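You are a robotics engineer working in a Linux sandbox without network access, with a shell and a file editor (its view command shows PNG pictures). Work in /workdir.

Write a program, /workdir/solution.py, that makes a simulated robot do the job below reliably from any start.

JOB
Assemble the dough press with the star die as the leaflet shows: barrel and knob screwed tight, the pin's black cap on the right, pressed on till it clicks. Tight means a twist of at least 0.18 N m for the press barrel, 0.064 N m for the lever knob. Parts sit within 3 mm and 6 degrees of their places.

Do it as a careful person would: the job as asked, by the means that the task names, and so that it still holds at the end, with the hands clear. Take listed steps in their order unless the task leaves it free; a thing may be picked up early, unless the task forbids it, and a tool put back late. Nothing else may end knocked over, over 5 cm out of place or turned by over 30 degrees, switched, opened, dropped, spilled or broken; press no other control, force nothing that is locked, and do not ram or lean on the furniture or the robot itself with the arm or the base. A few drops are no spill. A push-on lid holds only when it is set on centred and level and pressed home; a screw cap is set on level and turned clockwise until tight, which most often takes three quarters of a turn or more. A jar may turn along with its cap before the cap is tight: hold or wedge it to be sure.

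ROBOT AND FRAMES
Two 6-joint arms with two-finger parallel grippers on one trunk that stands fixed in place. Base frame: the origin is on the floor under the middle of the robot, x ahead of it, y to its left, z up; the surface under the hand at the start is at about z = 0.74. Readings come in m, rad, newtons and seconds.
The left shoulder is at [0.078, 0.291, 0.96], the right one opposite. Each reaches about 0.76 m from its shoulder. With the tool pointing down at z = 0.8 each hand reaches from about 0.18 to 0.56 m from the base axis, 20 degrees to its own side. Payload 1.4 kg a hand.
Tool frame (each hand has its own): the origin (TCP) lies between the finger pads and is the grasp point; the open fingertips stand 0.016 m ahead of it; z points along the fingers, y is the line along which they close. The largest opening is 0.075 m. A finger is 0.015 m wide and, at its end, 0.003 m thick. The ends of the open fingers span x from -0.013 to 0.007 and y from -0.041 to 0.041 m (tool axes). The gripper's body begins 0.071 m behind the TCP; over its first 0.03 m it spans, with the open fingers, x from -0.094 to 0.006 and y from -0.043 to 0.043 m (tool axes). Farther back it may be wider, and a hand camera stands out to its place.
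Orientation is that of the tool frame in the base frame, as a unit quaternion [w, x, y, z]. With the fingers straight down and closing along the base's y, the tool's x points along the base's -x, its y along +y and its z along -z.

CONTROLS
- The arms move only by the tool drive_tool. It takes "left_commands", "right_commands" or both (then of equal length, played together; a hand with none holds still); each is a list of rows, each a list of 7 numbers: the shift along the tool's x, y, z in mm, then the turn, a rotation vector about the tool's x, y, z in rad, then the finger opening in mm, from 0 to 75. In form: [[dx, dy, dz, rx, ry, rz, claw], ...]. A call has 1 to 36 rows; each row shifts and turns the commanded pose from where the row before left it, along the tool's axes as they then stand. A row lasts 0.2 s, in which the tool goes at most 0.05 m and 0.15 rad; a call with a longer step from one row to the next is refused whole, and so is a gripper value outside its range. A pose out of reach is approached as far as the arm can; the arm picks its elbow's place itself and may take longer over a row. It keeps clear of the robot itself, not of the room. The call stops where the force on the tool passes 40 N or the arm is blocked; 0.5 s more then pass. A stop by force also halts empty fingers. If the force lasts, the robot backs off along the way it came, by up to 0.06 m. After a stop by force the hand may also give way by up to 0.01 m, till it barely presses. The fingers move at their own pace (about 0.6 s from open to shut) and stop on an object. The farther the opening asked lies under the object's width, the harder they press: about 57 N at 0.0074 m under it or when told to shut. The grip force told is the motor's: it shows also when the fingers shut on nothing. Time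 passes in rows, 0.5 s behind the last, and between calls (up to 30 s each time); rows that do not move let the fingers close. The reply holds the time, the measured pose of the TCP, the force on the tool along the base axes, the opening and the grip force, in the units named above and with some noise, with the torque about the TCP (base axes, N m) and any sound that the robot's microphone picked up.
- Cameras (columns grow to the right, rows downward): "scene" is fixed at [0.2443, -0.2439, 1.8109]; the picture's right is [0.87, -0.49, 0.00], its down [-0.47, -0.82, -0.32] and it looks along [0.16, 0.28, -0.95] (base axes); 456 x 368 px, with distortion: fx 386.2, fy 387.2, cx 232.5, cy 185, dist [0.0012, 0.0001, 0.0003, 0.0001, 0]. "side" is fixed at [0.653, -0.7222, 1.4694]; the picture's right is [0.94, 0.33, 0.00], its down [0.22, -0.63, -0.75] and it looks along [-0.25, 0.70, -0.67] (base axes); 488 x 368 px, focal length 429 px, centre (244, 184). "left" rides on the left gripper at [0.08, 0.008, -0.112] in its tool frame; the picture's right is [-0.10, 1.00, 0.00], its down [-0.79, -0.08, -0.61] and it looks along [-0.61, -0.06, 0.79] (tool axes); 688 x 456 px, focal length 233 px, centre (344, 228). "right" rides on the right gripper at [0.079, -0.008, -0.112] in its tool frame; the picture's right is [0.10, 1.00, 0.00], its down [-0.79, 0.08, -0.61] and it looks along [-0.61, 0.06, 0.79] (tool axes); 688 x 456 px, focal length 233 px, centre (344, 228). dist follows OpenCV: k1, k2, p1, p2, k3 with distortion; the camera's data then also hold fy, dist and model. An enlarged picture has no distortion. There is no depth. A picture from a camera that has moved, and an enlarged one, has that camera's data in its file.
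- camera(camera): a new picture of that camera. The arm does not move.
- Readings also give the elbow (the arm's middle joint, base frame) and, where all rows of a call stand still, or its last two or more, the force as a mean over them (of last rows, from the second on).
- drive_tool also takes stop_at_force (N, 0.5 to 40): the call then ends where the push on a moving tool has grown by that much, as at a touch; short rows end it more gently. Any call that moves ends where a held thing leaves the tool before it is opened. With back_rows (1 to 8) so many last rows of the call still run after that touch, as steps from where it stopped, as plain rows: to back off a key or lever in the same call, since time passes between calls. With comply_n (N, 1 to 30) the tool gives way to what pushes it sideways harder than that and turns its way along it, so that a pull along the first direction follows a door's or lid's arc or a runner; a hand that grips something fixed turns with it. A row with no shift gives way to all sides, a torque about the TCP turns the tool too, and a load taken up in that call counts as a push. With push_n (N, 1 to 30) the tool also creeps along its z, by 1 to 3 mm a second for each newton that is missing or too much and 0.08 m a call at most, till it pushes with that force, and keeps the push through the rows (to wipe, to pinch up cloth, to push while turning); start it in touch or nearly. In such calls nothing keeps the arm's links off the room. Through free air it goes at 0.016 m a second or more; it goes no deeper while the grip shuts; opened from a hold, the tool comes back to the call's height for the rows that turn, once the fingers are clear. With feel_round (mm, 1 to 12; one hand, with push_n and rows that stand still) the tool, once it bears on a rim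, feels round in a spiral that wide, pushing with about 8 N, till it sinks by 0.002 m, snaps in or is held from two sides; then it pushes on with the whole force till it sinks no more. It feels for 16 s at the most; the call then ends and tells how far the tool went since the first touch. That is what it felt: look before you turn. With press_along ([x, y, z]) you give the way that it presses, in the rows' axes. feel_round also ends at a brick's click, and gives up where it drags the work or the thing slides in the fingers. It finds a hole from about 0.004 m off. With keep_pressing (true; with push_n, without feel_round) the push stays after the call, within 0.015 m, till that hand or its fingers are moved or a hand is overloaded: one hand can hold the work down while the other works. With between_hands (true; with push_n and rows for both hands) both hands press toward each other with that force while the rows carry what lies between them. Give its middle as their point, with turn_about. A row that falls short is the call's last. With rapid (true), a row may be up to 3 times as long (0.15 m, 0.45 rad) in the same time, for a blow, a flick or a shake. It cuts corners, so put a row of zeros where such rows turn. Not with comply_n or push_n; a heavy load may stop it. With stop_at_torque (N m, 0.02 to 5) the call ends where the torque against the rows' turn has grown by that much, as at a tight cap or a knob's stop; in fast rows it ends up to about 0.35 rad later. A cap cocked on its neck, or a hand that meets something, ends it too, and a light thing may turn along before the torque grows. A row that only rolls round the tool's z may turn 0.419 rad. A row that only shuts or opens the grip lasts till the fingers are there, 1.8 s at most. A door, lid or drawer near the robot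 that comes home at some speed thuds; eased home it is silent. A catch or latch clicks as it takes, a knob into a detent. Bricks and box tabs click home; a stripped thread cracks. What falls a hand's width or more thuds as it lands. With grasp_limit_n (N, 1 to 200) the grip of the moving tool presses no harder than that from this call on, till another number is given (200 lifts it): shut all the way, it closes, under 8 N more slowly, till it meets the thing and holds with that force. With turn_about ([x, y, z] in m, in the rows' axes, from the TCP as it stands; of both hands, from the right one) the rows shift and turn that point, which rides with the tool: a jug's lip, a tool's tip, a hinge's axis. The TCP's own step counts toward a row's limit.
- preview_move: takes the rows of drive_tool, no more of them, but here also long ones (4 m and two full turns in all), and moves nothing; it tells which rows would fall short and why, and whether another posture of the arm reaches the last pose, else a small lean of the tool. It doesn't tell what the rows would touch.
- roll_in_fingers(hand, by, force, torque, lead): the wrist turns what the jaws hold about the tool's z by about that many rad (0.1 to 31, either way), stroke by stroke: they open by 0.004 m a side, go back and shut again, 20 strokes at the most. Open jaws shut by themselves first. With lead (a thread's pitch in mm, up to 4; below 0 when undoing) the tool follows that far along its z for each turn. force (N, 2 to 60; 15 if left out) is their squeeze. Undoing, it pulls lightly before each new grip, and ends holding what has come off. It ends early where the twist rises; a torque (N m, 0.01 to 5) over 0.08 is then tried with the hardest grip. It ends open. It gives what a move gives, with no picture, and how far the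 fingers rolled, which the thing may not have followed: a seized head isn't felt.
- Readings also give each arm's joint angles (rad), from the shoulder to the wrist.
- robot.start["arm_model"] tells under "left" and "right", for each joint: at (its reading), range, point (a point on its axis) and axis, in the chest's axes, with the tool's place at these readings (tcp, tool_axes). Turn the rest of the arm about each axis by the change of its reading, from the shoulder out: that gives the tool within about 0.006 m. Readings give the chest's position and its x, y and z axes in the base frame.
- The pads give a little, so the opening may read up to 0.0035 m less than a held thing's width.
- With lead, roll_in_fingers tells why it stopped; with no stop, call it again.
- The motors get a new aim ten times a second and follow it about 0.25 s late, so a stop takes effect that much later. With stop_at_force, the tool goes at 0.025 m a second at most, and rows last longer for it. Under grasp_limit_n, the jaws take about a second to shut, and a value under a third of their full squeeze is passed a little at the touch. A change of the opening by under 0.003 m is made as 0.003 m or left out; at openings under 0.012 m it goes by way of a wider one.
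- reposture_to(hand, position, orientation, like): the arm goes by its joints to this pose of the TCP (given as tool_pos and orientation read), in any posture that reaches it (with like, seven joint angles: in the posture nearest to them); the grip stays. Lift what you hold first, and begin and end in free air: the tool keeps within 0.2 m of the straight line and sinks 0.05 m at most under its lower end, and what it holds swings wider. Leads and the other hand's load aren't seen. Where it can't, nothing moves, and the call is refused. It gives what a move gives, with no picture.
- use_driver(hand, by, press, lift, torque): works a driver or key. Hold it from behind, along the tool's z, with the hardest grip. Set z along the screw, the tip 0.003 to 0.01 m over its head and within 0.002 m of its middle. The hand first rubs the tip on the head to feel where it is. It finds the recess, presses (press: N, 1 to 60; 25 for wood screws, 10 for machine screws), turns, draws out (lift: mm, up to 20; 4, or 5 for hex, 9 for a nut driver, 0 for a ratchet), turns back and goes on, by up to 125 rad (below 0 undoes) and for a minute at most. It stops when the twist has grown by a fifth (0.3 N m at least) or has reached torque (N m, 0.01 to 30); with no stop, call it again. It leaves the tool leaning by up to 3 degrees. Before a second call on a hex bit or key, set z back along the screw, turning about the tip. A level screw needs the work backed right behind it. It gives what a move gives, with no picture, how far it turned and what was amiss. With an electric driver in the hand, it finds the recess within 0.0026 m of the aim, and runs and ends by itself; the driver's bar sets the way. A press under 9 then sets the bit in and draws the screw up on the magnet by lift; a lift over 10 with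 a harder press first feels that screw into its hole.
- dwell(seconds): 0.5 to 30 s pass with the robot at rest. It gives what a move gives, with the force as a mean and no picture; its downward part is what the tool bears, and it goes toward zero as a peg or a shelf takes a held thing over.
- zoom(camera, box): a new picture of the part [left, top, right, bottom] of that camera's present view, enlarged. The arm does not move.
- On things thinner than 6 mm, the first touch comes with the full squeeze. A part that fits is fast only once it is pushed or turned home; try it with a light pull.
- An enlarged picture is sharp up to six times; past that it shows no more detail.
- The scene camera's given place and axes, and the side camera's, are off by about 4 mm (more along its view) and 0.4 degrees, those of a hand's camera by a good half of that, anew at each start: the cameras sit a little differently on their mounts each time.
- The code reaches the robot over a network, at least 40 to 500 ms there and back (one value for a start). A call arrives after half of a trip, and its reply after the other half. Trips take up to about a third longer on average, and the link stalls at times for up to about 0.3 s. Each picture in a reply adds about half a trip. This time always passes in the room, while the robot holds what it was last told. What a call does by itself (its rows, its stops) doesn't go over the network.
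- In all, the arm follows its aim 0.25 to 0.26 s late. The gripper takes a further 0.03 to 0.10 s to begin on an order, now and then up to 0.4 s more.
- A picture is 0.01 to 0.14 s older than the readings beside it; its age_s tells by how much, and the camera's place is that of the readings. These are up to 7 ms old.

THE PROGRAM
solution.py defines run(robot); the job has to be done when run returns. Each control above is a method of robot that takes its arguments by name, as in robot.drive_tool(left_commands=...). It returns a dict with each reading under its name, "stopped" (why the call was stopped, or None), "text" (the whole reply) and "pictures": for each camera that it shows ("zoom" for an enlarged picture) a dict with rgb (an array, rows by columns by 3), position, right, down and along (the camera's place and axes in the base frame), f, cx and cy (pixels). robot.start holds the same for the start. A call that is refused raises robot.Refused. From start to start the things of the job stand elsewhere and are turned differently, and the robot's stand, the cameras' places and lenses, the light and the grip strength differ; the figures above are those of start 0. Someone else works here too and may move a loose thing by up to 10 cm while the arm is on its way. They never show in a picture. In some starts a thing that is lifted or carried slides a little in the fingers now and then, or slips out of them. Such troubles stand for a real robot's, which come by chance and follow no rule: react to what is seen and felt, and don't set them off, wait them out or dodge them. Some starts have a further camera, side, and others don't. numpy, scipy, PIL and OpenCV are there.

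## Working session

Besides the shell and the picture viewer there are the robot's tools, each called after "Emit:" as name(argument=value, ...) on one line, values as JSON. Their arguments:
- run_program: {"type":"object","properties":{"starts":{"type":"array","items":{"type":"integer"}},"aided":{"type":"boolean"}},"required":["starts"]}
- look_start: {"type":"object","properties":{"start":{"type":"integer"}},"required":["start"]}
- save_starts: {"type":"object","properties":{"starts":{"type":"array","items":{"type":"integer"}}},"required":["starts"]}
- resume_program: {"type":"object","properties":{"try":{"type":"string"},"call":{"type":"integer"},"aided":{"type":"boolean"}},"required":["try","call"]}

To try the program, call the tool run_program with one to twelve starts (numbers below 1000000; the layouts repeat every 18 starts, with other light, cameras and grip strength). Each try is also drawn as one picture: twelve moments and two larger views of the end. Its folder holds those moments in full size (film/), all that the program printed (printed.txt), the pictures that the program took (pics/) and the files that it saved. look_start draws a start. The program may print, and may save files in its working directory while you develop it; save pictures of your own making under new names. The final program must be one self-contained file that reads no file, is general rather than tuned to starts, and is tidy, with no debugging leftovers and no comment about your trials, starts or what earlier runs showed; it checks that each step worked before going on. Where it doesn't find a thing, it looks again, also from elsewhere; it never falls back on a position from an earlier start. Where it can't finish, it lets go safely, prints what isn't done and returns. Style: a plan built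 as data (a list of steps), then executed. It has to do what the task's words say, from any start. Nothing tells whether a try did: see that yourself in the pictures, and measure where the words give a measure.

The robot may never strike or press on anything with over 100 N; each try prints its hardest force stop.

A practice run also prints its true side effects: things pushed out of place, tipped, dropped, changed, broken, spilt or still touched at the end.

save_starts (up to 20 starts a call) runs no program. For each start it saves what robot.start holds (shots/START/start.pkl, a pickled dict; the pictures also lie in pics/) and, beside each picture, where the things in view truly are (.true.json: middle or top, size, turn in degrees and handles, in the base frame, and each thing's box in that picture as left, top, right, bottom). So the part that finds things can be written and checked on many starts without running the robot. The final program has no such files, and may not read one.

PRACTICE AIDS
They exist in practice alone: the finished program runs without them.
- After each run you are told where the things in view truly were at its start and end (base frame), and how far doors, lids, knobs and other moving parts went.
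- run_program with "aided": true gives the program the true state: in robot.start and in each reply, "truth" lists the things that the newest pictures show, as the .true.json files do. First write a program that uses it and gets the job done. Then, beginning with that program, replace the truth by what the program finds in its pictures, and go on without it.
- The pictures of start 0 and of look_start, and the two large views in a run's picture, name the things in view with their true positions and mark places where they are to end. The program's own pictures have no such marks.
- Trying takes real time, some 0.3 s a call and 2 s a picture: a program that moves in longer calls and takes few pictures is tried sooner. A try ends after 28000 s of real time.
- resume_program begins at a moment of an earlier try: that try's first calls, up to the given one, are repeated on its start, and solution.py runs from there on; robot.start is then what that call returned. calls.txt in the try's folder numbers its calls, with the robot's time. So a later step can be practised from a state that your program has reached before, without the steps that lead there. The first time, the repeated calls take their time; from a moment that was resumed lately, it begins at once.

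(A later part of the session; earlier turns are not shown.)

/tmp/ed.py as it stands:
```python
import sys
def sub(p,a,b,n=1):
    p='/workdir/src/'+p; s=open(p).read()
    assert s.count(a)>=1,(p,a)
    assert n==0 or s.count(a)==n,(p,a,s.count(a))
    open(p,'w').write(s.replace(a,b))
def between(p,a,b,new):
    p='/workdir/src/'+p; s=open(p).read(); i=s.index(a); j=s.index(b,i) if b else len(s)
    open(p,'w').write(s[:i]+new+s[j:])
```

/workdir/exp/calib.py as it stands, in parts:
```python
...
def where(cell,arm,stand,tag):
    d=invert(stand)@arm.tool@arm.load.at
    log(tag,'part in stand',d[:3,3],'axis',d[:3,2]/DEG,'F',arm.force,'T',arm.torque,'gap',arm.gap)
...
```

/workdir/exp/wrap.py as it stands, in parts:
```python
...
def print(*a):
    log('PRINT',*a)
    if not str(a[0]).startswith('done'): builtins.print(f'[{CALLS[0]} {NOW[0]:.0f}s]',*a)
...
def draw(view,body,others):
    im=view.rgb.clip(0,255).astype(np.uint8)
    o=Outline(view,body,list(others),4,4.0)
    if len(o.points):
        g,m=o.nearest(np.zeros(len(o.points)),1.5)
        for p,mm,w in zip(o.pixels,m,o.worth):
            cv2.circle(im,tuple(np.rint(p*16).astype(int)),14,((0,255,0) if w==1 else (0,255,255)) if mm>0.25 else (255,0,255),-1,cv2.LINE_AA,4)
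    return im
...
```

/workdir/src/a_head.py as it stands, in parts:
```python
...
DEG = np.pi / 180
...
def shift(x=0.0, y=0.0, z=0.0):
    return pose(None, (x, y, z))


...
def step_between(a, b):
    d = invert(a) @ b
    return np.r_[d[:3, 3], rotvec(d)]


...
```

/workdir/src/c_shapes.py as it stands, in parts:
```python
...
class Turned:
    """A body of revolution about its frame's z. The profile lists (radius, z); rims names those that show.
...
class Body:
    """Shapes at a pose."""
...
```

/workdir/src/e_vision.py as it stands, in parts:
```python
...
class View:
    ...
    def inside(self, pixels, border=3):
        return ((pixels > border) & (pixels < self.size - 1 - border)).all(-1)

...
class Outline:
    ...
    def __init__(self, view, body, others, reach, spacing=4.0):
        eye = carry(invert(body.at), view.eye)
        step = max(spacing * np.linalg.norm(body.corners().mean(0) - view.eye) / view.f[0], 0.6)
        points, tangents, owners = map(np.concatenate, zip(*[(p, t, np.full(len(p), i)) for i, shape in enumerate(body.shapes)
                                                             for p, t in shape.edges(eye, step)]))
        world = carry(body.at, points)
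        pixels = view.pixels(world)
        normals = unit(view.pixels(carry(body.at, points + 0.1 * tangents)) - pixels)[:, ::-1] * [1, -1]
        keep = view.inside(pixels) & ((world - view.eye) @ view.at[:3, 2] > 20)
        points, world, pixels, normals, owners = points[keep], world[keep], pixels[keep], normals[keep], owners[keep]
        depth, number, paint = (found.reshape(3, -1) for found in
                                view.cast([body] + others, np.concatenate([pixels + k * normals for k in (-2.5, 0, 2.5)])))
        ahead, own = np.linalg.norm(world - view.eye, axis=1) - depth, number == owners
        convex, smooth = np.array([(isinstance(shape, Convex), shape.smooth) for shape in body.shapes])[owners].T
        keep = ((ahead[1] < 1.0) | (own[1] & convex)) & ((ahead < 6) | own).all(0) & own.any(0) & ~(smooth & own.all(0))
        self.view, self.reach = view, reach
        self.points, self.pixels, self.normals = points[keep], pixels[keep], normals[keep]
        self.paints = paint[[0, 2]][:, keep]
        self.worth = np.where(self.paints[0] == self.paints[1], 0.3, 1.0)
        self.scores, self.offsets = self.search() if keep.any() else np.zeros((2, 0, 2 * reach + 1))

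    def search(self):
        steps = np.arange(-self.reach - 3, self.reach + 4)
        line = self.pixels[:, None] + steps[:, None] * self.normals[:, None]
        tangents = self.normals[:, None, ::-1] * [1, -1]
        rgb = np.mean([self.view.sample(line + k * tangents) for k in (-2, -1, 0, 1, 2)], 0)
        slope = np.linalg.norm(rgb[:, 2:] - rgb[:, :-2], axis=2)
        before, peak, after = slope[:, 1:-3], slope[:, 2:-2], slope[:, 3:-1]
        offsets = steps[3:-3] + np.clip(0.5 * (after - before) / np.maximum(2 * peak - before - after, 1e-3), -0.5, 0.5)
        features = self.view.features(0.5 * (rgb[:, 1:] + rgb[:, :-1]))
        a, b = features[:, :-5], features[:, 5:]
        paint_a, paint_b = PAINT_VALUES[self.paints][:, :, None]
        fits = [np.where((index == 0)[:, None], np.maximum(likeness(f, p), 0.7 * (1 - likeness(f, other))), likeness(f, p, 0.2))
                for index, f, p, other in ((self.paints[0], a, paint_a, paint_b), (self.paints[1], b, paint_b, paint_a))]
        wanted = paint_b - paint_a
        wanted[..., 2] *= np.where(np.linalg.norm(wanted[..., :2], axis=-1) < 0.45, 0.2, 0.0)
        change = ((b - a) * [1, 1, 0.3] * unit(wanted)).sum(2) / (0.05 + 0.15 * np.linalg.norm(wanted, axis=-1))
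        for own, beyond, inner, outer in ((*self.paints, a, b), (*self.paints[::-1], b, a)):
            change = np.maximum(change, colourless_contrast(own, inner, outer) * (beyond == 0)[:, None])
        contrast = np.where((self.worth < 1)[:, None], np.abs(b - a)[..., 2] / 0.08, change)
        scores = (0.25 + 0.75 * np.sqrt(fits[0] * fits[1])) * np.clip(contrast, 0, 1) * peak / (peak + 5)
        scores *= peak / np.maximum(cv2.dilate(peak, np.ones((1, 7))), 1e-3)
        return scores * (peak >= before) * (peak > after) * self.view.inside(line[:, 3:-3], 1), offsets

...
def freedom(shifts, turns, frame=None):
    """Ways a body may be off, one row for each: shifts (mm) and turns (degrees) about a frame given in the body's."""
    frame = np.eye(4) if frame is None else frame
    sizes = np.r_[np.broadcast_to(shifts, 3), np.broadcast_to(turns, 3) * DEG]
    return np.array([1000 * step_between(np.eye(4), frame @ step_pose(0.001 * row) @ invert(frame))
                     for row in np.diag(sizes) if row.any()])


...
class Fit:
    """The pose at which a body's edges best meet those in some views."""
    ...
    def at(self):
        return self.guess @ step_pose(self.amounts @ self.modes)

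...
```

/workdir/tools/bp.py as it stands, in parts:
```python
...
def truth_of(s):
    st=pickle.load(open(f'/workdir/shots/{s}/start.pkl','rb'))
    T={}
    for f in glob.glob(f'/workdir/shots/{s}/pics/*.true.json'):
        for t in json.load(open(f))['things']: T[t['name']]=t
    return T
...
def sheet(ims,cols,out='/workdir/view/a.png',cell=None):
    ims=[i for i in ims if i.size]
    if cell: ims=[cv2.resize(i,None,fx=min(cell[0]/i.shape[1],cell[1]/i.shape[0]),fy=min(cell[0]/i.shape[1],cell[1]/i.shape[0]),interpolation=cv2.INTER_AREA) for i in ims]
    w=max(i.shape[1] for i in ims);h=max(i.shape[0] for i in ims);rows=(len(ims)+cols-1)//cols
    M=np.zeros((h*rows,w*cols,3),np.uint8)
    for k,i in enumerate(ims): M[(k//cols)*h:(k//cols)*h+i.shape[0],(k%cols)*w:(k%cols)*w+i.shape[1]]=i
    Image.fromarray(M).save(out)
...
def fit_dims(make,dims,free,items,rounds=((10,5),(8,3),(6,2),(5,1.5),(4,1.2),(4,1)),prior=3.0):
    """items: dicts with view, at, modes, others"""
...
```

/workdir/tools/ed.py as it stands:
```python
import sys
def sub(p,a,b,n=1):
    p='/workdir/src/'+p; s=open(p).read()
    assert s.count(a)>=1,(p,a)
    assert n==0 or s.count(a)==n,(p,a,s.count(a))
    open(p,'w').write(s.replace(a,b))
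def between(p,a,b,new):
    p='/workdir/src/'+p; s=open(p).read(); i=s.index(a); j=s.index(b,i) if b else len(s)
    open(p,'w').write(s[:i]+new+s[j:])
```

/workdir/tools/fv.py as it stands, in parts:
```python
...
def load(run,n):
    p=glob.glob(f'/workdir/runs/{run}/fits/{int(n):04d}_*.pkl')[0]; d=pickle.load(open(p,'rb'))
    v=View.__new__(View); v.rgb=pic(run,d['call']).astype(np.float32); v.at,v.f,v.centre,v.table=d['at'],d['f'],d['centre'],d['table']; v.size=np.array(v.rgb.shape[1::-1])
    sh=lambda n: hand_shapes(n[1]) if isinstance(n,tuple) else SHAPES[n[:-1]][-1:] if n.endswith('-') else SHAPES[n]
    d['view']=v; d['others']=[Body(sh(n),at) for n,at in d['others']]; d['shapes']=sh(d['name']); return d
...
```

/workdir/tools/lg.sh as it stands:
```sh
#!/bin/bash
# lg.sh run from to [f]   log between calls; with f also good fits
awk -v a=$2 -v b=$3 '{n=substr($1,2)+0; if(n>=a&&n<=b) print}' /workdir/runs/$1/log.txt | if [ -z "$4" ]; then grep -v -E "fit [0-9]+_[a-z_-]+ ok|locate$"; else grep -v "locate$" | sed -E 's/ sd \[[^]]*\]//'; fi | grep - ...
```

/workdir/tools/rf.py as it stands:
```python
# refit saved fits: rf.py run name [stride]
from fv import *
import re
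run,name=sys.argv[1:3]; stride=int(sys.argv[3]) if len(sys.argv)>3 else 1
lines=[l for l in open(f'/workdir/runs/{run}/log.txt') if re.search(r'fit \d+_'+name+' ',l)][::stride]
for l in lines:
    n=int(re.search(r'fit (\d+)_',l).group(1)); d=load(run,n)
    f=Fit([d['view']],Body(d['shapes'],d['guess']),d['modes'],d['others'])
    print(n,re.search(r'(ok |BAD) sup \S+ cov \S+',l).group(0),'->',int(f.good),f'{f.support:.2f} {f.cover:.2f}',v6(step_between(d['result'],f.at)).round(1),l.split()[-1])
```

```bash
cd /workdir/tools; ./lg.sh 030_start2 364 425 f | grep -v "stops so far" | cut -c1-150 | head -50; cat > /tmp/p.py <<'EOF'
from fv import *
ims=[]
for n in (183,229,140,144):
    d=load('030_start2',n); f=Fit([d['view']],Body(d['shapes'],d['guess']),d['modes'],d['others'])
    ims.append(draw(d['view'],[Body(d['shapes'],f.at)],d['others'],2,crop=15))
sheet(ims,4)
EOF
PYTHONPATH=. python3 /tmp/p.py
```

```text
[364 702s] fit 0133_pin ok sup 0.56 cov 0.70 n 210 f 492 moved [-3. 0.8 -0. 1.2 2.5 -0.] see_load
[364 702s] pick <pin left hold 12 mark 0.41 rest [375. 285. 744.]> 
[366 709s] fit 0134_pin ok sup 0.90 cov 0.75 n 266 f 617 moved [-0.2 -0. -0. 0. 0.3 -0.] see_load
[376 727s] fit 0135_pin BAD sup 0.42 cov 0.62 n 255 f 676 moved [-1.1 3.6 -7. -1.3 -0.1 0.2] sight
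[376 727s] TROUBLE the pin is not where it was see_loose<put_down<fetch<insert_pin
[376 727s] PRINT trouble with 'push the pin in from the left': the pin is not where it was
[382 739s] survey .. 
[384 739s] STEP 9 push the pin in from the left cpu 29
[385 739s] plan_haul pin .. -> <pin left hold 14 mark 0.54 rest None> 
[387 748s] fit 0144_pin BAD sup 0.31 cov 0.56 n 230 f 641 moved [-0.1 5.6 -1.1 0.4 -0. -0.1] sight
[387 748s] TROUBLE the pin is not where it was see_loose<see<close_on<pick<fetch<insert_pin
[387 748s] PRINT trouble with 'push the pin in from the left': the pin is not where it was
[393 757s] survey .. 
[395 757s] STEP 9 push the pin in from the left cpu 29
[396 757s] plan_haul pin .. -> <pin left hold 14 mark 0.54 rest None> 
[398 766s] fit 0153_pin ok sup 0.56 cov 0.76 n 231 f 652 moved [-0.2 2. -3.5 0.1 0.1 -0.] sight
[401 772s] fit 0154_pin ok sup 0.52 cov 0.69 n 249 f 487 moved [0.5 1.2 -0.4 1.9 0.1 -0.2] sight
[404 777s] fit 0155_pin ok sup 0.76 cov 0.58 n 271 f 592 moved [2.1 -2.8 -0.5 -1.9 -0.8 -0.] see_load
[405 777s] fit 0156_pin ok sup 0.85 cov 0.60 n 190 f 454 moved [1.1 -2.6 1.2 -1.7 2.7 -0.1] see_load
[405 777s] pick <pin left hold 14 mark 0.54 rest None> 
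[408 792s] fit 0157_stand ok sup 0.88 cov 0.93 n 409 f 358 moved [-2.5 -1.8 0.1 -0. 0.2 0.1] sight
[414 805s] hold_post -> right 
[415 805s] fit 0158_stand ok sup 0.93 cov 0.96 n 336 f 344 moved [2.6 -1.3 1.5 -0.1 -0.3 -0.2] sight
[416 805s] fit 0159_pin ok sup 0.66 cov 0.65 n 257 f 607 moved [-0.7 0.1 -0.3 -0.1 -0. 0.] see_load
[420 812s] fit 0160_stand ok sup 0.87 cov 0.96 n 263 f 342 moved [0.4 -0.2 0.9 -0.1 -0.3 -0.2] sight
[421 812s] fit 0161_pin ok sup 0.64 cov 0.64 n 254 f 604 moved [-0.1 0.1 0. -0. -0. 0.] see_load
[422 817s] slide left off [0.9 1.2 4.]
[423 817s] fit 0162_stand ok sup 0.93 cov 0.96 n 266 f 352 moved [1.1 -0.2 0.8 -0.1 -0.2 -0.2] sight
[424 817s] fit 0163_pin ok sup 0.72 cov 0.64 n 214 f 604 moved [-0.1 0.1 0. -0. 0.1 0.] see_load
[425 821s] slide left off [-1.5 1.7 9.2]Traceback (most recent call last):
  File "/tmp/p.py", line 1, in <module>
    from fv import *
  File "/workdir/tools/fv.py", line 2, in <module>
    from bp import *
  File "/workdir/tools/bp.py", line 2, in <module>
    from lib import *
  File "/workdir/tools/lib.py", line 3, in <module>
    exec(compile(open(_p).read(),_p,'exec'),globals())
    ~~~~^^^^^^^^^^^^^^^^^^^^^^^^^^^^^^^^^^^^^^^^^^^^^^
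  File "/workdir/src/a_head.py", line 4, in <module>
    import cv2
ModuleNotFoundError: No module named 'cv2'
```

View /workdir/view/a.png

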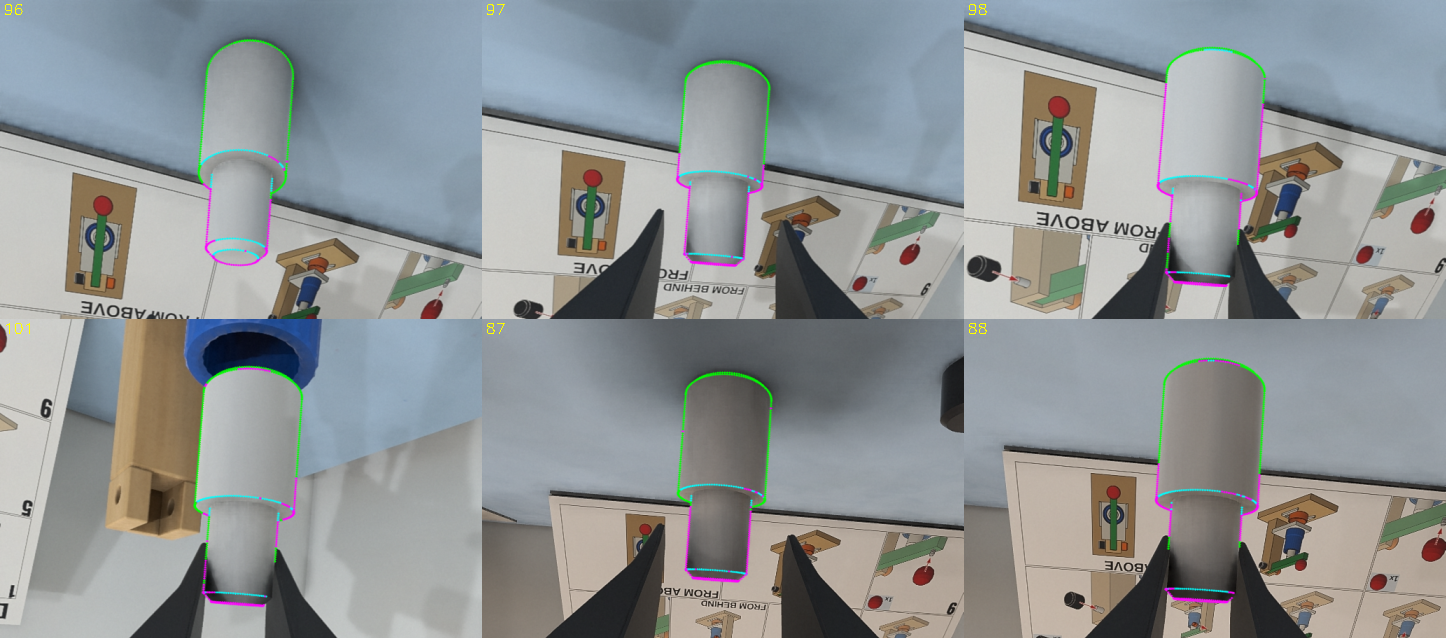

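```bash
cd /workdir/tools; cat > py <<'EOF'
#!/bin/bash
cd /workdir/tools; OMP_NUM_THREADS=1 PYTHONPATH=$PYTHONPATH:/workdir/tools exec python3 "$@"
EOF
chmod +x py; sed -i 's/(183,229,140,144)/(183,229,135,144,153)/; s/sheet(ims,4)/sheet(ims,5)/' /tmp/p.py; ./py /tmp/p.py
```

```text
(no output)
```

View /workdir/view/a.png

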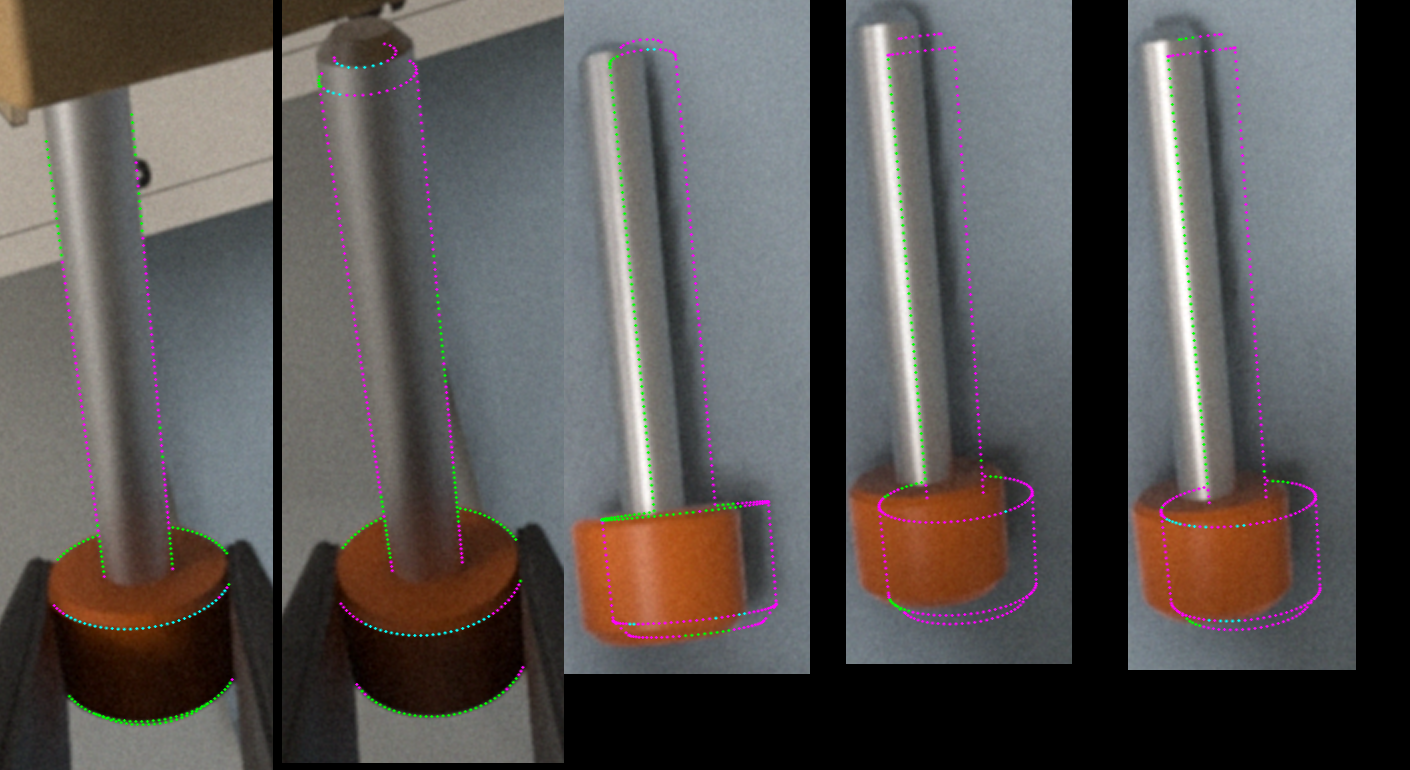

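```bash
cd /workdir/tools; cat > /tmp/e1.py <<'EOF'
from ed import *
sub('e_vision.py','''        keep = view.inside(pixels) & ((world - view.eye) @ view.at[:3, 2] > 20)
        points, world, pixels, normals, owners = points[keep], world[keep], pixels[keep], normals[keep], owners[keep]
''','''        keep = view.inside(pixels) & ((world - view.eye) @ view.at[:3, 2] > 20)
        points, tangents, world, pixels, normals, owners = (each[keep] for each in (points, tangents, world, pixels, normals, owners))
''')
sub('e_vision.py','''        convex, smooth = np.array([(isinstance(shape, Convex), shape.smooth) for shape in body.shapes])[owners].T
''','''        convex, smooth, steel = np.array([(isinstance(shape, Convex), shape.smooth, shape.paint == "steel")
                                          for shape in body.shapes])[owners].T
''')
sub('e_vision.py','''        self.worth = np.where(self.paints[0] == self.paints[1], 0.3, 1.0)
''','''        # The gleam along a steel shaft mimics its sides, whereas the rims of its end can be trusted.
        steel, end = steel[keep], (steel & (np.abs(tangents[:, 2]) < 0.5))[keep]
        self.by_brightness = (self.paints[0] == self.paints[1]) | end
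        self.worth = np.where(end, 1.5, np.where(self.by_brightness | steel, 0.3, 1.0))
''')
sub('e_vision.py','(self.worth < 1)[:, None]','self.by_brightness[:, None]')
EOF
./py /tmp/e1.py; sed -i 's/(183,229,135,144,153)/(177,178,229,226,135,144,153)/; s/sheet(ims,5)/sheet(ims,7,cell=(220,800))/' /tmp/p.py; ./py /tmp/p.py; ./py rf.py 030_start2 pin 4;  ./py rf.py 030_start7 pin; ./py rf.py 030_start7 lever 4
```

```text
4 BAD sup 0.06 cov 0.16 -> 0 0.08 0.15 [ 0.3 -2.3  2.4 -1.9  0.   0.2] locate
9 BAD sup 0.14 cov 0.59 -> 0 0.20 0.58 [ 0.   2.4  0.2  2.   0.  -0.3] locate
135 BAD sup 0.42 cov 0.62 -> 1 0.69 0.80 [-1.3 -3.9  0.2 -0.   0.1 -0. ] sight
140 BAD sup 0.36 cov 0.54 -> 1 0.46 0.54 [ 0.   0.1  0.   0.1  0.  -0. ] locate
145 BAD sup 0.22 cov 0.49 -> 0 0.31 0.49 [-0.  -3.  -0.  -2.6 -0.   0.3] locate
150 ok  sup 0.79 cov 0.76 -> 1 0.88 0.76 [ 0.   0.1  0.   0.1 -0.  -0. ] locate
155 ok  sup 0.76 cov 0.58 -> 1 0.64 0.58 [ 0.   0.  -0.   0.1 -0.  -0. ] see_load
163 ok  sup 0.72 cov 0.64 -> 1 0.82 0.65 [ 0.1 -0.   0.1 -0.  -0.  -0. ] see_load
171 ok  sup 0.77 cov 0.30 -> 1 0.79 0.30 [ 0.  0.  0.  0. -0.  0.] see_load
178 ok  sup 0.47 cov 0.62 -> 1 0.72 0.62 [-1.8  0.  -0.1 -0.   1.3  0. ] see_load
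184 ok  sup 0.48 cov 0.60 -> 1 0.73 0.60 [ 0. -0.  0. -0. -0.  0.] see_load
190 ok  sup 0.60 cov 0.56 -> 1 0.73 0.56 [ 0.  -0.1  0.  -0.1  0.  -0. ] see_load
198 BAD sup 0.75 cov 0.21 -> 0 0.80 0.21 [ 0.  0.  0.  0. -0.  0.] see_load
205 ok  sup 0.45 cov 0.60 -> 1 0.66 0.59 [ 0.1  0.1  0.   0.1 -0.   0. ] see_load
211 ok  sup 0.59 cov 0.57 -> 1 0.74 0.57 [ 0.1 -0.   0.1 -0.  -0.  -0. ] see_load
218 ok  sup 0.82 cov 0.37 -> 1 0.85 0.37 [ 0.  0.  0.  0.  0. -0.] see_load
226 ok  sup 0.48 cov 0.62 -> 1 0.78 0.62 [ 1.5  0.1 -1.4  0.  -2.8 -0. ] see_load
232 ok  sup 0.49 cov 0.61 -> 1 0.70 0.61 [ 0.1 -0.   0.  -0.  -0.   0. ] see_load
239 ok  sup 0.75 cov 0.28 -> 1 0.80 0.28 [ 0.1  0.   0.   0.  -0.   0. ] see_load
247 ok  sup 0.66 cov 0.67 -> 1 0.72 0.67 [-0.2  0.  -0.1  0.   0.1  0. ] see_load
255 ok  sup 0.83 cov 0.52 -> 1 0.84 0.52 [-0. -0. -0. -0.  0.  0.] see_load
263 ok  sup 0.94 cov 0.28 -> 1 0.94 0.28 [0. 0. 0. 0. 0. 0.] see_load
268 ok  sup 0.63 cov 0.76 -> 1 0.77 0.76 [-0.2  0.1 -0.2  0.1 -0.  -0. ] sight
4 BAD sup 0.19 cov 0.59 -> 0 0.23 0.59 [-0.  -1.8 -0.  -1.6  0.   0.2] locate
5 BAD sup 0.21 cov 0.58 -> 0 0.25 0.58 [-0.   0.1 -0.   0.1  0.  -0. ] locate
138 ok  sup 0.70 cov 0.59 -> 1 0.82 0.59 [-0.  0.  0.  0.  0.  0.] see_load
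141 ok  sup 0.94 cov 0.77 -> 1 0.93 0.77 [-0.  0.  0. -0. -0.  0.] see_load
143 ok  sup 0.92 cov 0.77 -> 1 0.91 0.77 [-0.  0.  0.  0. -0.  0.] see_load
145 ok  sup 0.88 cov 0.74 -> 1 0.89 0.74 [-0.  0.  0. -0. -0.  0.] see_load
147 ok  sup 0.88 cov 0.74 -> 1 0.89 0.74 [-0. -0. -0. -0.  0.  0.] see_load
149 ok  sup 0.87 cov 0.74 -> 1 0.88 0.74 [-0. -0.  0. -0.  0.  0.] see_load
151 ok  sup 0.86 cov 0.71 -> 1 0.86 0.71 [-0.2  0.   0.   0.   0.1  0. ] see_load
153 ok  sup 0.80 cov 0.63 -> 1 0.85 0.63 [-0. -0.  0. -0.  0. -0.] see_load
155 ok  sup 0.79 cov 0.67 -> 1 0.79 0.67 [0. 0. 0. 0. 0. 0.] see_load
157 ok  sup 0.97 cov 0.89 -> 1 0.97 0.89 [0. 0. 0. 0. 0. 0.] see_mounted
256 ok  sup 0.95 cov 0.91 -> 1 0.95 0.91 [0. 0. 0. 0. 0. 0.] see_mounted
28 ok  sup 0.98 cov 0.86 -> 1 0.97 0.86 [-0. -0.  0.  0.  0. -0.] locate
120 ok  sup 0.98 cov 0.90 -> 1 0.97 0.90 [ 0.  -0.   0.1 -0.   0.   0. ] sight
124 ok  sup 0.95 cov 0.87 -> 1 0.95 0.87 [ 0.  -0.   0.1  0.   0.   0. ] sight
129 ok  sup 0.91 cov 0.88 -> 1 0.90 0.88 [ 0.  0. -0.  0. -0. -0.] see_load
174 ok  sup 0.88 cov 0.90 -> 1 0.91 0.90 [ 0.  -0.1  0.1 -0.   0.1  0. ] see_mounted
191 ok  sup 0.94 cov 0.61 -> 1 0.94 0.61 [0. 0. 0. 0. 0. 0.] see_mounted
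203 ok  sup 0.98 cov 0.86 -> 1 0.98 0.86 [0. 0. 0. 0. 0. 0.] see_mounted
215 ok  sup 0.96 cov 0.83 -> 1 0.96 0.83 [0. 0. 0. 0. 0. 0.] see_mounted
227 ok  sup 0.97 cov 0.88 -> 1 0.97 0.88 [0. 0. 0. 0. 0. 0.] see_mounted
239 ok  sup 0.96 cov 0.86 -> 1 0.96 0.86 [0. 0. 0. 0. 0. 0.] see_mounted
250 ok  sup 0.90 cov 0.85 -> 1 0.90 0.85 [0. 0. 0. 0. 0. 0.] see_mounted
```

View /workdir/view/a.png

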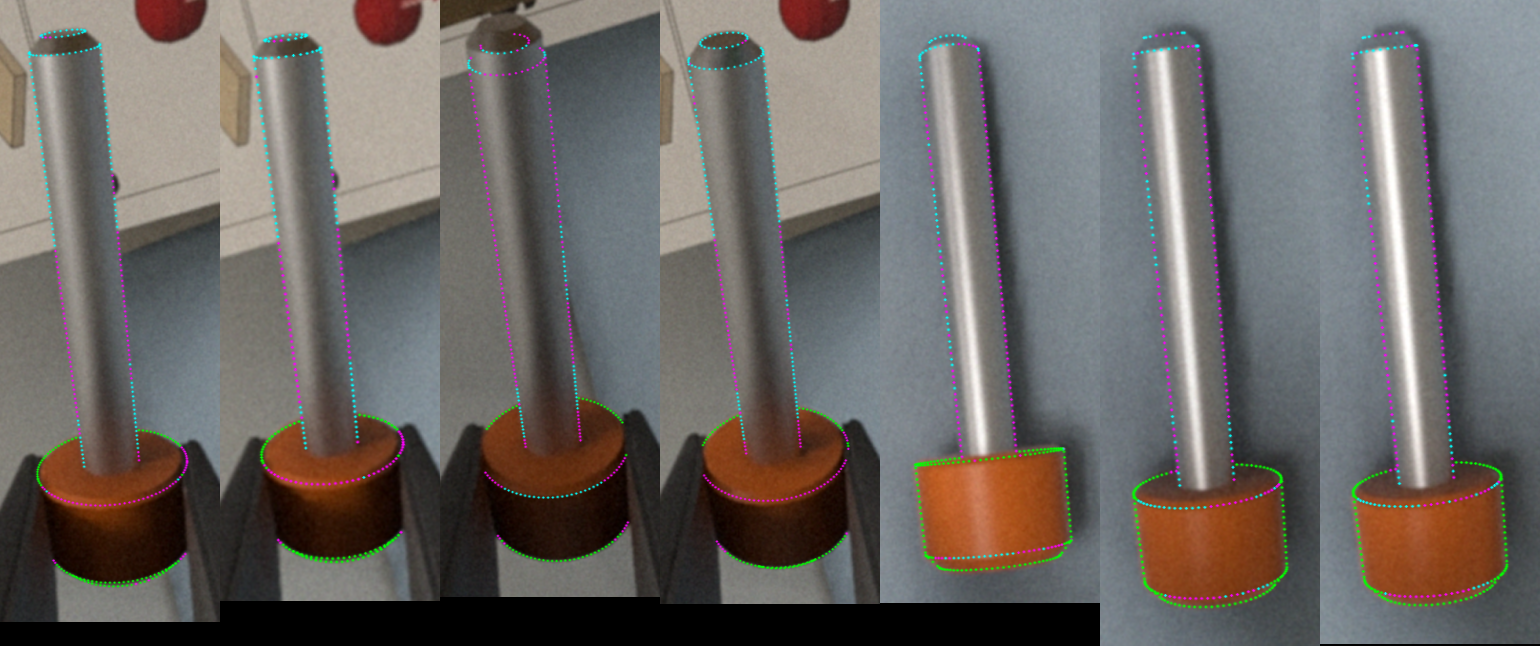

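```bash
cd /workdir/tools; cat > /tmp/p2.py <<'EOF'
from fv import *
print([ (s,truth_of(s)['pivot pin']['size']) for s in (0,2,5,7) if 'pivot pin' in truth_of(s)])
def make(d):
    return [Turned("steel", [(0, d['z0']), (d['rt'], d['z0']), (d['r'], d['c']), (d['r'], d['h0']), (0, d['h0'])], rims=(1, 2)),
            Turned("orange", [(0, d['h0']), (d['R'], d['h0']), (d['R'], d['h1']), (d['R1'], 70), (0, 70)])]
items=[]
for run,ns in (('030_start2',(132,134,135,144,153,154,155,156,159,177,202,226,229,247,267,268)),('030_start7',(138,141,143))):
    for n in ns:
        d=load(run,n); f=Fit([d['view']],Body(d['shapes'],d['guess']),d['modes'],d['others'])
        items.append(dict(view=d['view'],at=f.at,modes=freedom(2,(2,2,0),shift(z=62)),others=d['others']))
D=fit_dims(make,dict(z0=0,rt=2.5,r=4,c=1.5,h0=54.8,R=10.9,h1=68,R1=9.1),['z0','rt','r','c','h0','h1','R1'],items,rounds=((12,6),(10,5),(8,3),(8,3),(6,2),(5,1.5),(4,1.2)))
sheet([draw(it['view'],[Body(make(D),it['at'])],it['others'],2,crop=15) for it in items[::2]],10,cell=(170,700))
EOF
./py /tmp/p2.py
```

```text
[(0, [0.022, 0.022, 0.07]), (2, [0.022, 0.022, 0.07]), (5, [0.022, 0.022, 0.07]), (7, [0.022, 0.022, 0.07])]
0.762 {'z0': 0.04, 'rt': 2.5, 'r': 4.02, 'c': 1.56, 'h0': 54.94, 'h1': 68.22, 'R1': 9.07}
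0.761 {'z0': -0.09, 'rt': 2.49, 'r': 4.03, 'c': 1.47, 'h0': 55.0, 'h1': 68.36, 'R1': 9.09}
0.755 {'z0': -0.02, 'rt': 2.5, 'r': 4.0, 'c': 1.51, 'h0': 55.04, 'h1': 68.29, 'R1': 9.03}
0.758 {'z0': -0.0, 'rt': 2.5, 'r': 4.0, 'c': 1.51, 'h0': 55.05, 'h1': 68.27, 'R1': 9.02}
0.757 {'z0': 0.03, 'rt': 2.52, 'r': 3.98, 'c': 1.52, 'h0': 55.07, 'h1': 68.23, 'R1': 8.99}
0.757 {'z0': 0.05, 'rt': 2.52, 'r': 3.98, 'c': 1.53, 'h0': 55.09, 'h1': 68.22, 'R1': 8.96}
0.756 {'z0': 0.05, 'rt': 2.53, 'r': 3.97, 'c': 1.54, 'h0': 55.11, 'h1': 68.22, 'R1': 8.93}
sd {'z0': 0.07, 'rt': 0.06, 'r': 0.02, 'c': 0.08, 'h0': 0.04, 'h1': 0.07, 'R1': 0.08}
```

View /workdir/view/a.png

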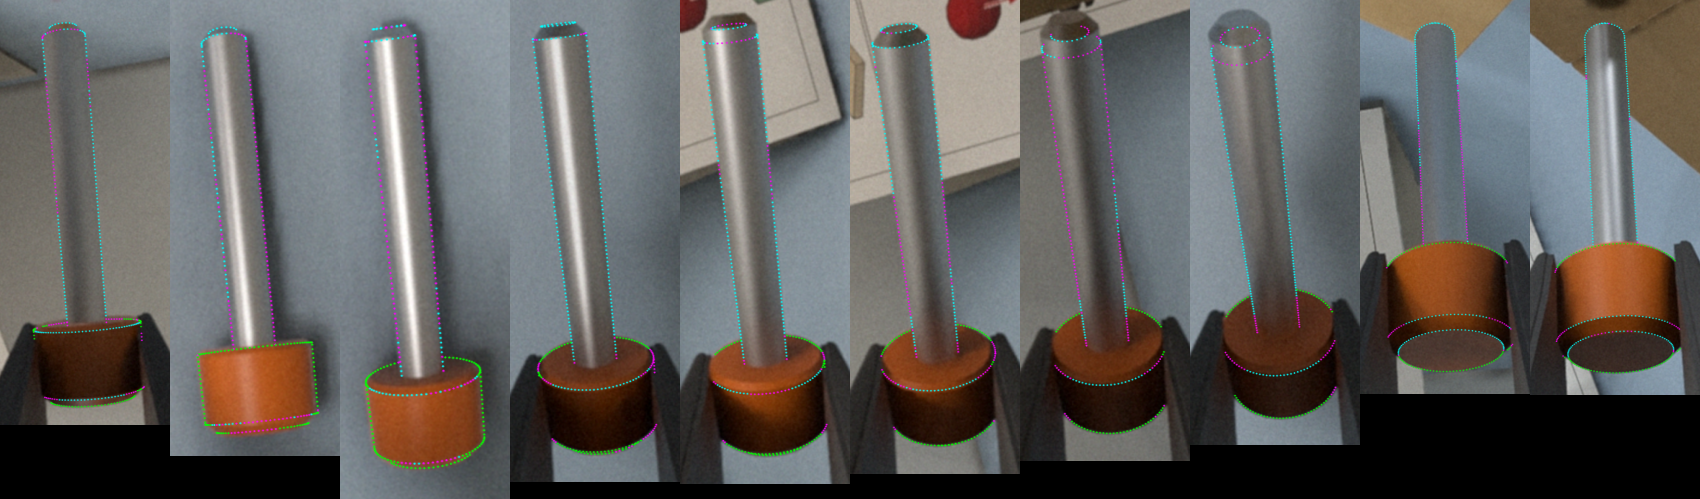

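```bash
cd /workdir/tools; cat > /tmp/p2.py <<'EOF'
from fv import *
def make(d):
    return [Turned("steel", [(0, d['z0']), (d['rt'], d['z0']), (d['r'], d['c']), (d['r'], d['hi']), (0, d['hi'])], rims=(1, 2)),
            Turned("orange", [(0, d['hi']), (d['Ri'], d['hi']), (d['R'], d['h0']), (d['R'], d['h1']), (d['R1'], 70), (0, 70)],rims=(2,3,4))]
for z0 in (0,-0.8):
  items=[]; D0=dict(z0=z0,rt=2.5,r=4,c=z0+1.8,hi=54.2,Ri=10,h0=55.2,R=10.9,h1=68.1,R1=9.0)
  for run,ns in (('030_start2',(132,134,135,144,153,154,155,156,159,177,202,226,229,247,267,268)),('030_start7',(138,141,143))):
    for n in ns:
        d=load(run,n); f=Fit([d['view']],Body(make(D0),d['guess']),2*d['modes'],d['others'])
        items.append(dict(view=d['view'],at=f.at,modes=freedom(2,(2,2,0),shift(z=62)),others=d['others']))
  D=fit_dims(make,D0,['z0','rt','c','hi','Ri','h0','R','h1','R1'],items,rounds=((10,5),(8,3),(8,3),(6,2),(5,1.5),(4,1.2)))
sheet([draw(it['view'],[Body(make(D),it['at'])],it['others'],2,crop=15) for it in items[::2]],10,cell=(170,700))
EOF
./py /tmp/p2.py; grep -n "class Turned" -A48 ../src/c_shapes.py
```

```text
0.742 {'z0': -0.28, 'rt': 2.46, 'c': 1.37, 'hi': 54.76, 'Ri': 10.56, 'h0': 55.05, 'R': 10.68, 'h1': 68.32, 'R1': 8.78}
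0.759 {'z0': -0.51, 'rt': 2.45, 'c': 1.02, 'hi': 55.1, 'Ri': 10.9, 'h0': 54.92, 'R': 10.74, 'h1': 68.26, 'R1': 8.83}
0.76 {'z0': -0.71, 'rt': 2.44, 'c': 0.78, 'hi': 55.35, 'Ri': 11.15, 'h0': 54.87, 'R': 10.75, 'h1': 68.25, 'R1': 8.82}
0.761 {'z0': -0.96, 'rt': 2.44, 'c': 0.52, 'hi': 55.64, 'Ri': 11.44, 'h0': 54.8, 'R': 10.78, 'h1': 68.21, 'R1': 8.83}
0.766 {'z0': -1.15, 'rt': 2.43, 'c': 0.32, 'hi': 55.88, 'Ri': 11.68, 'h0': 54.75, 'R': 10.82, 'h1': 68.16, 'R1': 8.83}
0.769 {'z0': -1.26, 'rt': 2.43, 'c': 0.2, 'hi': 56.0, 'Ri': 11.8, 'h0': 54.73, 'R': 10.84, 'h1': 68.15, 'R1': 8.82}
sd {'z0': 0.33, 'rt': 0.06, 'c': 0.33, 'hi': 2.15, 'Ri': 2.15, 'h0': 0.09, 'R': 0.06, 'h1': 0.07, 'R1': 0.08}
0.771 {'z0': -0.9, 'rt': 2.34, 'c': 0.7, 'hi': 54.66, 'Ri': 10.46, 'h0': 55.0, 'R': 10.79, 'h1': 68.26, 'R1': 8.77}
0.792 {'z0': -1.14, 'rt': 2.33, 'c': 0.31, 'hi': 55.03, 'Ri': 10.83, 'h0': 54.89, 'R': 10.82, 'h1': 68.21, 'R1': 8.82}
0.791 {'z0': -1.26, 'rt': 2.32, 'c': 0.19, 'hi': 55.19, 'Ri': 10.99, 'h0': 54.84, 'R': 10.83, 'h1': 68.2, 'R1': 8.82}
0.789 {'z0': -1.38, 'rt': 2.33, 'c': 0.06, 'hi': 55.29, 'Ri': 11.09, 'h0': 54.83, 'R': 10.85, 'h1': 68.19, 'R1': 8.83}
0.789 {'z0': -1.45, 'rt': 2.34, 'c': -0.01, 'hi': 55.35, 'Ri': 11.15, 'h0': 54.83, 'R': 10.87, 'h1': 68.17, 'R1': 8.84}
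0.789 {'z0': -1.49, 'rt': 2.35, 'c': -0.05, 'hi': 55.38, 'Ri': 11.18, 'h0': 54.84, 'R': 10.89, 'h1': 68.17, 'R1': 8.84}
sd {'z0': 0.33, 'rt': 0.06, 'c': 0.33, 'hi': 2.15, 'Ri': 2.15, 'h0': 0.09, 'R': 0.06, 'h1': 0.07, 'R1': 0.09}
84:class Turned:
85-    """A body of revolution about its frame's z. The profile lists (radius, z); rims names those that show.
86-
87-    A smooth one shows its rims only against the background.
88-    """
89-
90-    def __init__(self, paint, profile, frame=None, rims=None, smooth=False):
91-        self.paint, self.profile, self.smooth = paint, np.array(profile, float), smooth
92-        self.frame = np.eye(4) if frame is None else frame
93-        self.back = invert(self.frame)
94-        self.rims = self.profile if rims is None else self.profile[list(rims)]
95-        self.spans = list(zip(self.profile, np.roll(self.profile, -1, 0)))
96-        self.radius, self.z = self.profile[:, 0].max(), (self.profile[:, 1].min(), self.profile[:, 1].max())
97-        r = self.radius
98-        self.corners = carry(self.frame, list(itertools.product((-r, r), (-r, r), self.z)))
99-
100-    def hit(self, eye, rays):
101-        o, d = carry(self.back, eye), rays @ self.back[:3, :3].T
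102-        dd, od, oo = (d[:, :2] ** 2).sum(1), d[:, :2] @ o[:2], o[:2] @ o[:2]
103-        nearest = np.full(len(d), np.inf)
104-        with np.errstate(all="ignore"):
105-            for (r0, z0), (r1, z1) in self.spans:
106-                if z0 == z1:
107-                    t = (z0 - o[2]) / d[:, 2]
108-                    square = oo + 2 * od * t + dd * t * t
109-                    found = [(t, (square - r0 * r0) * (square - r1 * r1) <= 0)]
110-                else:
111-                    slope = (r1 - r0) / (z1 - z0)
112-                    r, dr = r0 + slope * (o[2] - z0), slope * d[:, 2]
113-                    a, b, c = dd - dr * dr, od - r * dr, oo - r * r
114-                    root = np.sqrt(b * b - a * c)
115-                    found = [(t, (o[2] + t * d[:, 2] - z0) * (o[2] + t * d[:, 2] - z1) <= 0)
116-                             for t in ((-b - root) / a, (-b + root) / a)]
117-                for t, within in found:
118-                    nearest = np.where(within & (t > 0) & (t < nearest), t, nearest)
119-        return nearest
120-
121-    def distance(self, points):
122-        p = carry(self.back, points)
123-        d = np.c_[np.hypot(p[:, 0], p[:, 1]) - self.radius, np.maximum(self.z[0] - p[:, 2], p[:, 2] - self.z[1])]
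124-        return np.linalg.norm(np.maximum(d, 0), axis=1) + np.minimum(d.max(1), 0)
125-
126-    def balls(self):
127-        heights = np.linspace(*self.z, 2 + int((self.z[1] - self.z[0]) / 20))
128-        return points_as_balls(carry(self.frame, np.concatenate([along_circle(self.radius, 12)[0] + z * EZ for z in heights])))
129-
130-    def edges(self, eye, step):
131-        o, out = carry(self.back, eye), []
132-        for r, z in self.rims:
```

View /workdir/view/a.png

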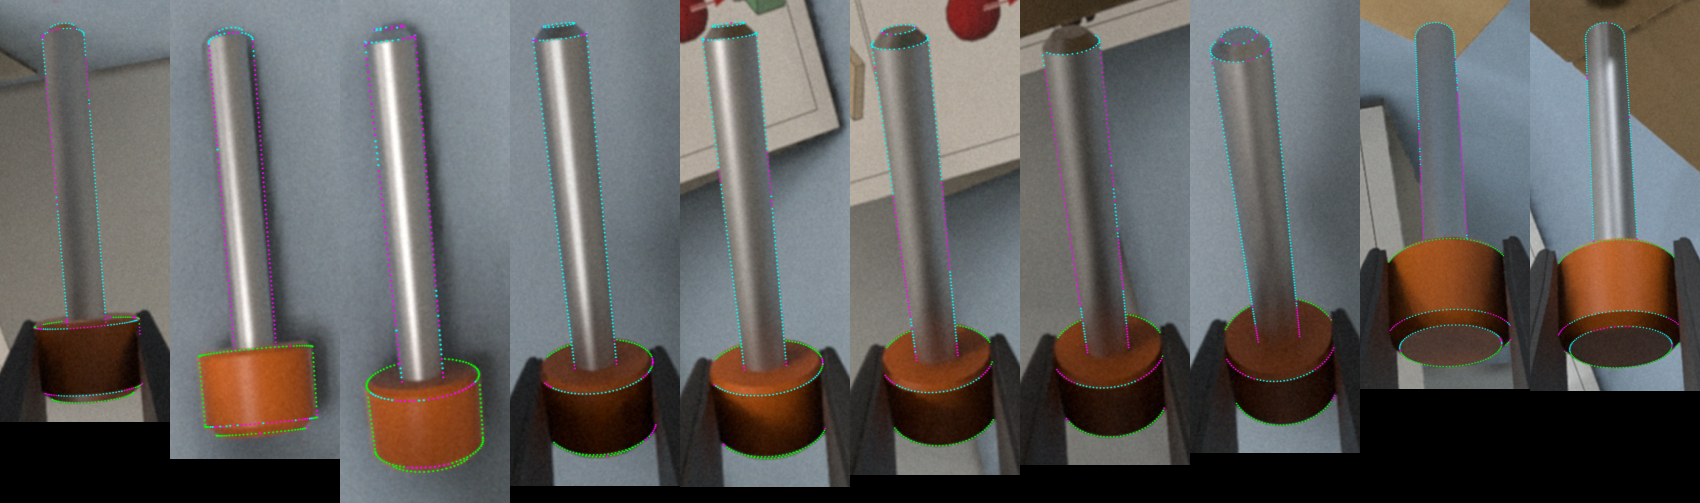

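```bash
cd /workdir/tools; cat > /tmp/p2.py <<'EOF'
from fv import *
def make(z0,hi,ch,R,rims):
    return [Turned("steel", [(0, z0), (2.45, z0), (4, z0+1.5), (4, hi), (0, hi)], rims=(1, 2)),
            Turned("orange", [(0, hi), (R-ch, hi), (R, hi+ch), (R, 68.1), (8.9, 70), (0, 70)],rims=rims)]
L=[load(run,n) for run,ns in (('030_start2',(132,134,135,144,153,154,155,156,159,177,202,226,229,247,267,268)),('030_start7',(138,141,143))) for n in ns]
for args in ((0,54.8,0.01,10.9,(2,3,4)),(0,54,1,10.9,(1,2,3,4)),(0,54,1,10.9,(2,3,4)),(-0.5,54,1,10.9,(1,2,3,4)),(-1,54,1,10.9,(1,2,3,4)),(-0.5,54.3,1,10.9,(1,2,3,4)),(-0.5,53.7,1,10.9,(1,2,3,4)),(-0.5,54,1.5,10.9,(1,2,3,4))):
    F=[Fit([d['view']],Body(make(*args),d['guess']),2*d['modes'],d['others']) for d in L]
    print(args,round(np.mean([f.support for f in F]),3),np.array([f.support for f in F]).round(2)); print('    ',np.array([step_between(d['result'],f.at)[4]/DEG for d,f in zip(L,F)]).round(1))
    if args==(-0.5,54,1,10.9,(1,2,3,4)): sheet([draw(d['view'],[Body(make(*args),f.at)],d['others'],2,crop=15) for d,f in list(zip(L,F))[::2]],10,cell=(170,700))
EOF
./py /tmp/p2.py
```

```text
(0, 54.8, 0.01, 10.9, (2, 3, 4)) 0.761 [0.76 0.86 0.67 0.72 0.73 0.67 0.71 0.84 0.78 0.72 0.75 0.77 0.61 0.8  0.71 0.75 0.81 0.9  0.92]
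     [ 0.1 -0.  -0.   0.2  0.1  0.1  0.3 -0.6 -0.2 -2.8 -2.7 -2.9  0.  -2.9  0.3 -0.1 -0.3 -0.3 -0.3]
(0, 54, 1, 10.9, (1, 2, 3, 4)) 0.778 [0.77 0.86 0.72 0.74 0.76 0.67 0.76 0.84 0.75 0.73 0.78 0.78 0.65 0.8  0.79 0.8  0.8  0.88 0.89]
     [-2.1 -2.5  0.   0.   0.   0.1  2.1 -1.5 -1.4 -2.5 -2.2 -2.3 -2.6 -2.1 -1.9 -0.1 -0.3 -0.2 -0.3]
(0, 54, 1, 10.9, (2, 3, 4)) 0.752 [0.74 0.85 0.64 0.71 0.73 0.61 0.76 0.7  0.78 0.73 0.75 0.76 0.61 0.71 0.79 0.77 0.81 0.91 0.91]
     [-1.5 -1.8  0.1  0.1  0.   0.   0.9  4.2 -2.3 -2.2 -2.1 -2.5 -3.4  0.5 -2.1  0.  -0.5 -0.5 -0.5]
(-0.5, 54, 1, 10.9, (1, 2, 3, 4)) 0.8 [0.8  0.87 0.75 0.75 0.71 0.74 0.76 0.85 0.82 0.77 0.8  0.82 0.7  0.83 0.83 0.8  0.8  0.89 0.89]
     [-2.3 -2.6  0.2  0.1  0.1  0.2  1.  -2.9 -2.3 -1.9 -1.7 -1.6 -1.7 -1.5 -1.4  0.1 -0.6 -0.6 -0.6]
(-1, 54, 1, 10.9, (1, 2, 3, 4)) 0.805 [0.79 0.86 0.76 0.72 0.7  0.67 0.81 0.87 0.83 0.81 0.83 0.83 0.73 0.86 0.84 0.8  0.81 0.89 0.9 ]
     [-2.5 -2.6  0.   0.1  0.1  0.1  1.4 -2.4 -2.  -1.4 -1.2 -1.1 -1.1 -0.9 -0.8  0.3 -1.  -1.  -1. ]
(-0.5, 54.3, 1, 10.9, (1, 2, 3, 4)) 0.795 [0.78 0.85 0.76 0.7  0.66 0.69 0.79 0.88 0.8  0.81 0.83 0.82 0.72 0.85 0.84 0.81 0.79 0.86 0.87]
     [-2.8 -2.7 -0.1  0.1  0.1 -0.   1.2 -2.6 -2.2 -1.6 -1.4 -1.2 -1.1 -1.1 -0.9  0.1 -1.1 -1.1 -1.2]
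(-0.5, 53.7, 1, 10.9, (1, 2, 3, 4)) 0.755 [0.72 0.8  0.71 0.73 0.74 0.66 0.71 0.85 0.78 0.69 0.76 0.76 0.63 0.71 0.79 0.79 0.77 0.86 0.89]
     [-1.4 -2.5 -0.   0.1  0.   0.1  0.4 -1.3 -1.1 -2.5 -2.3 -2.2  0.6  0.7 -1.8  0.  -0.1 -1.3 -0.1]
(-0.5, 54, 1.5, 10.9, (1, 2, 3, 4)) 0.767 [0.76 0.83 0.72 0.69 0.72 0.67 0.75 0.85 0.77 0.76 0.79 0.78 0.65 0.8  0.78 0.77 0.78 0.86 0.86]
     [-2.6 -2.7  0.2  0.2  0.1 -0.   0.8 -2.7 -2.2 -1.5 -1.2 -1.  -0.8 -0.9 -0.7  0.2 -1.3 -1.3 -1.3]
```

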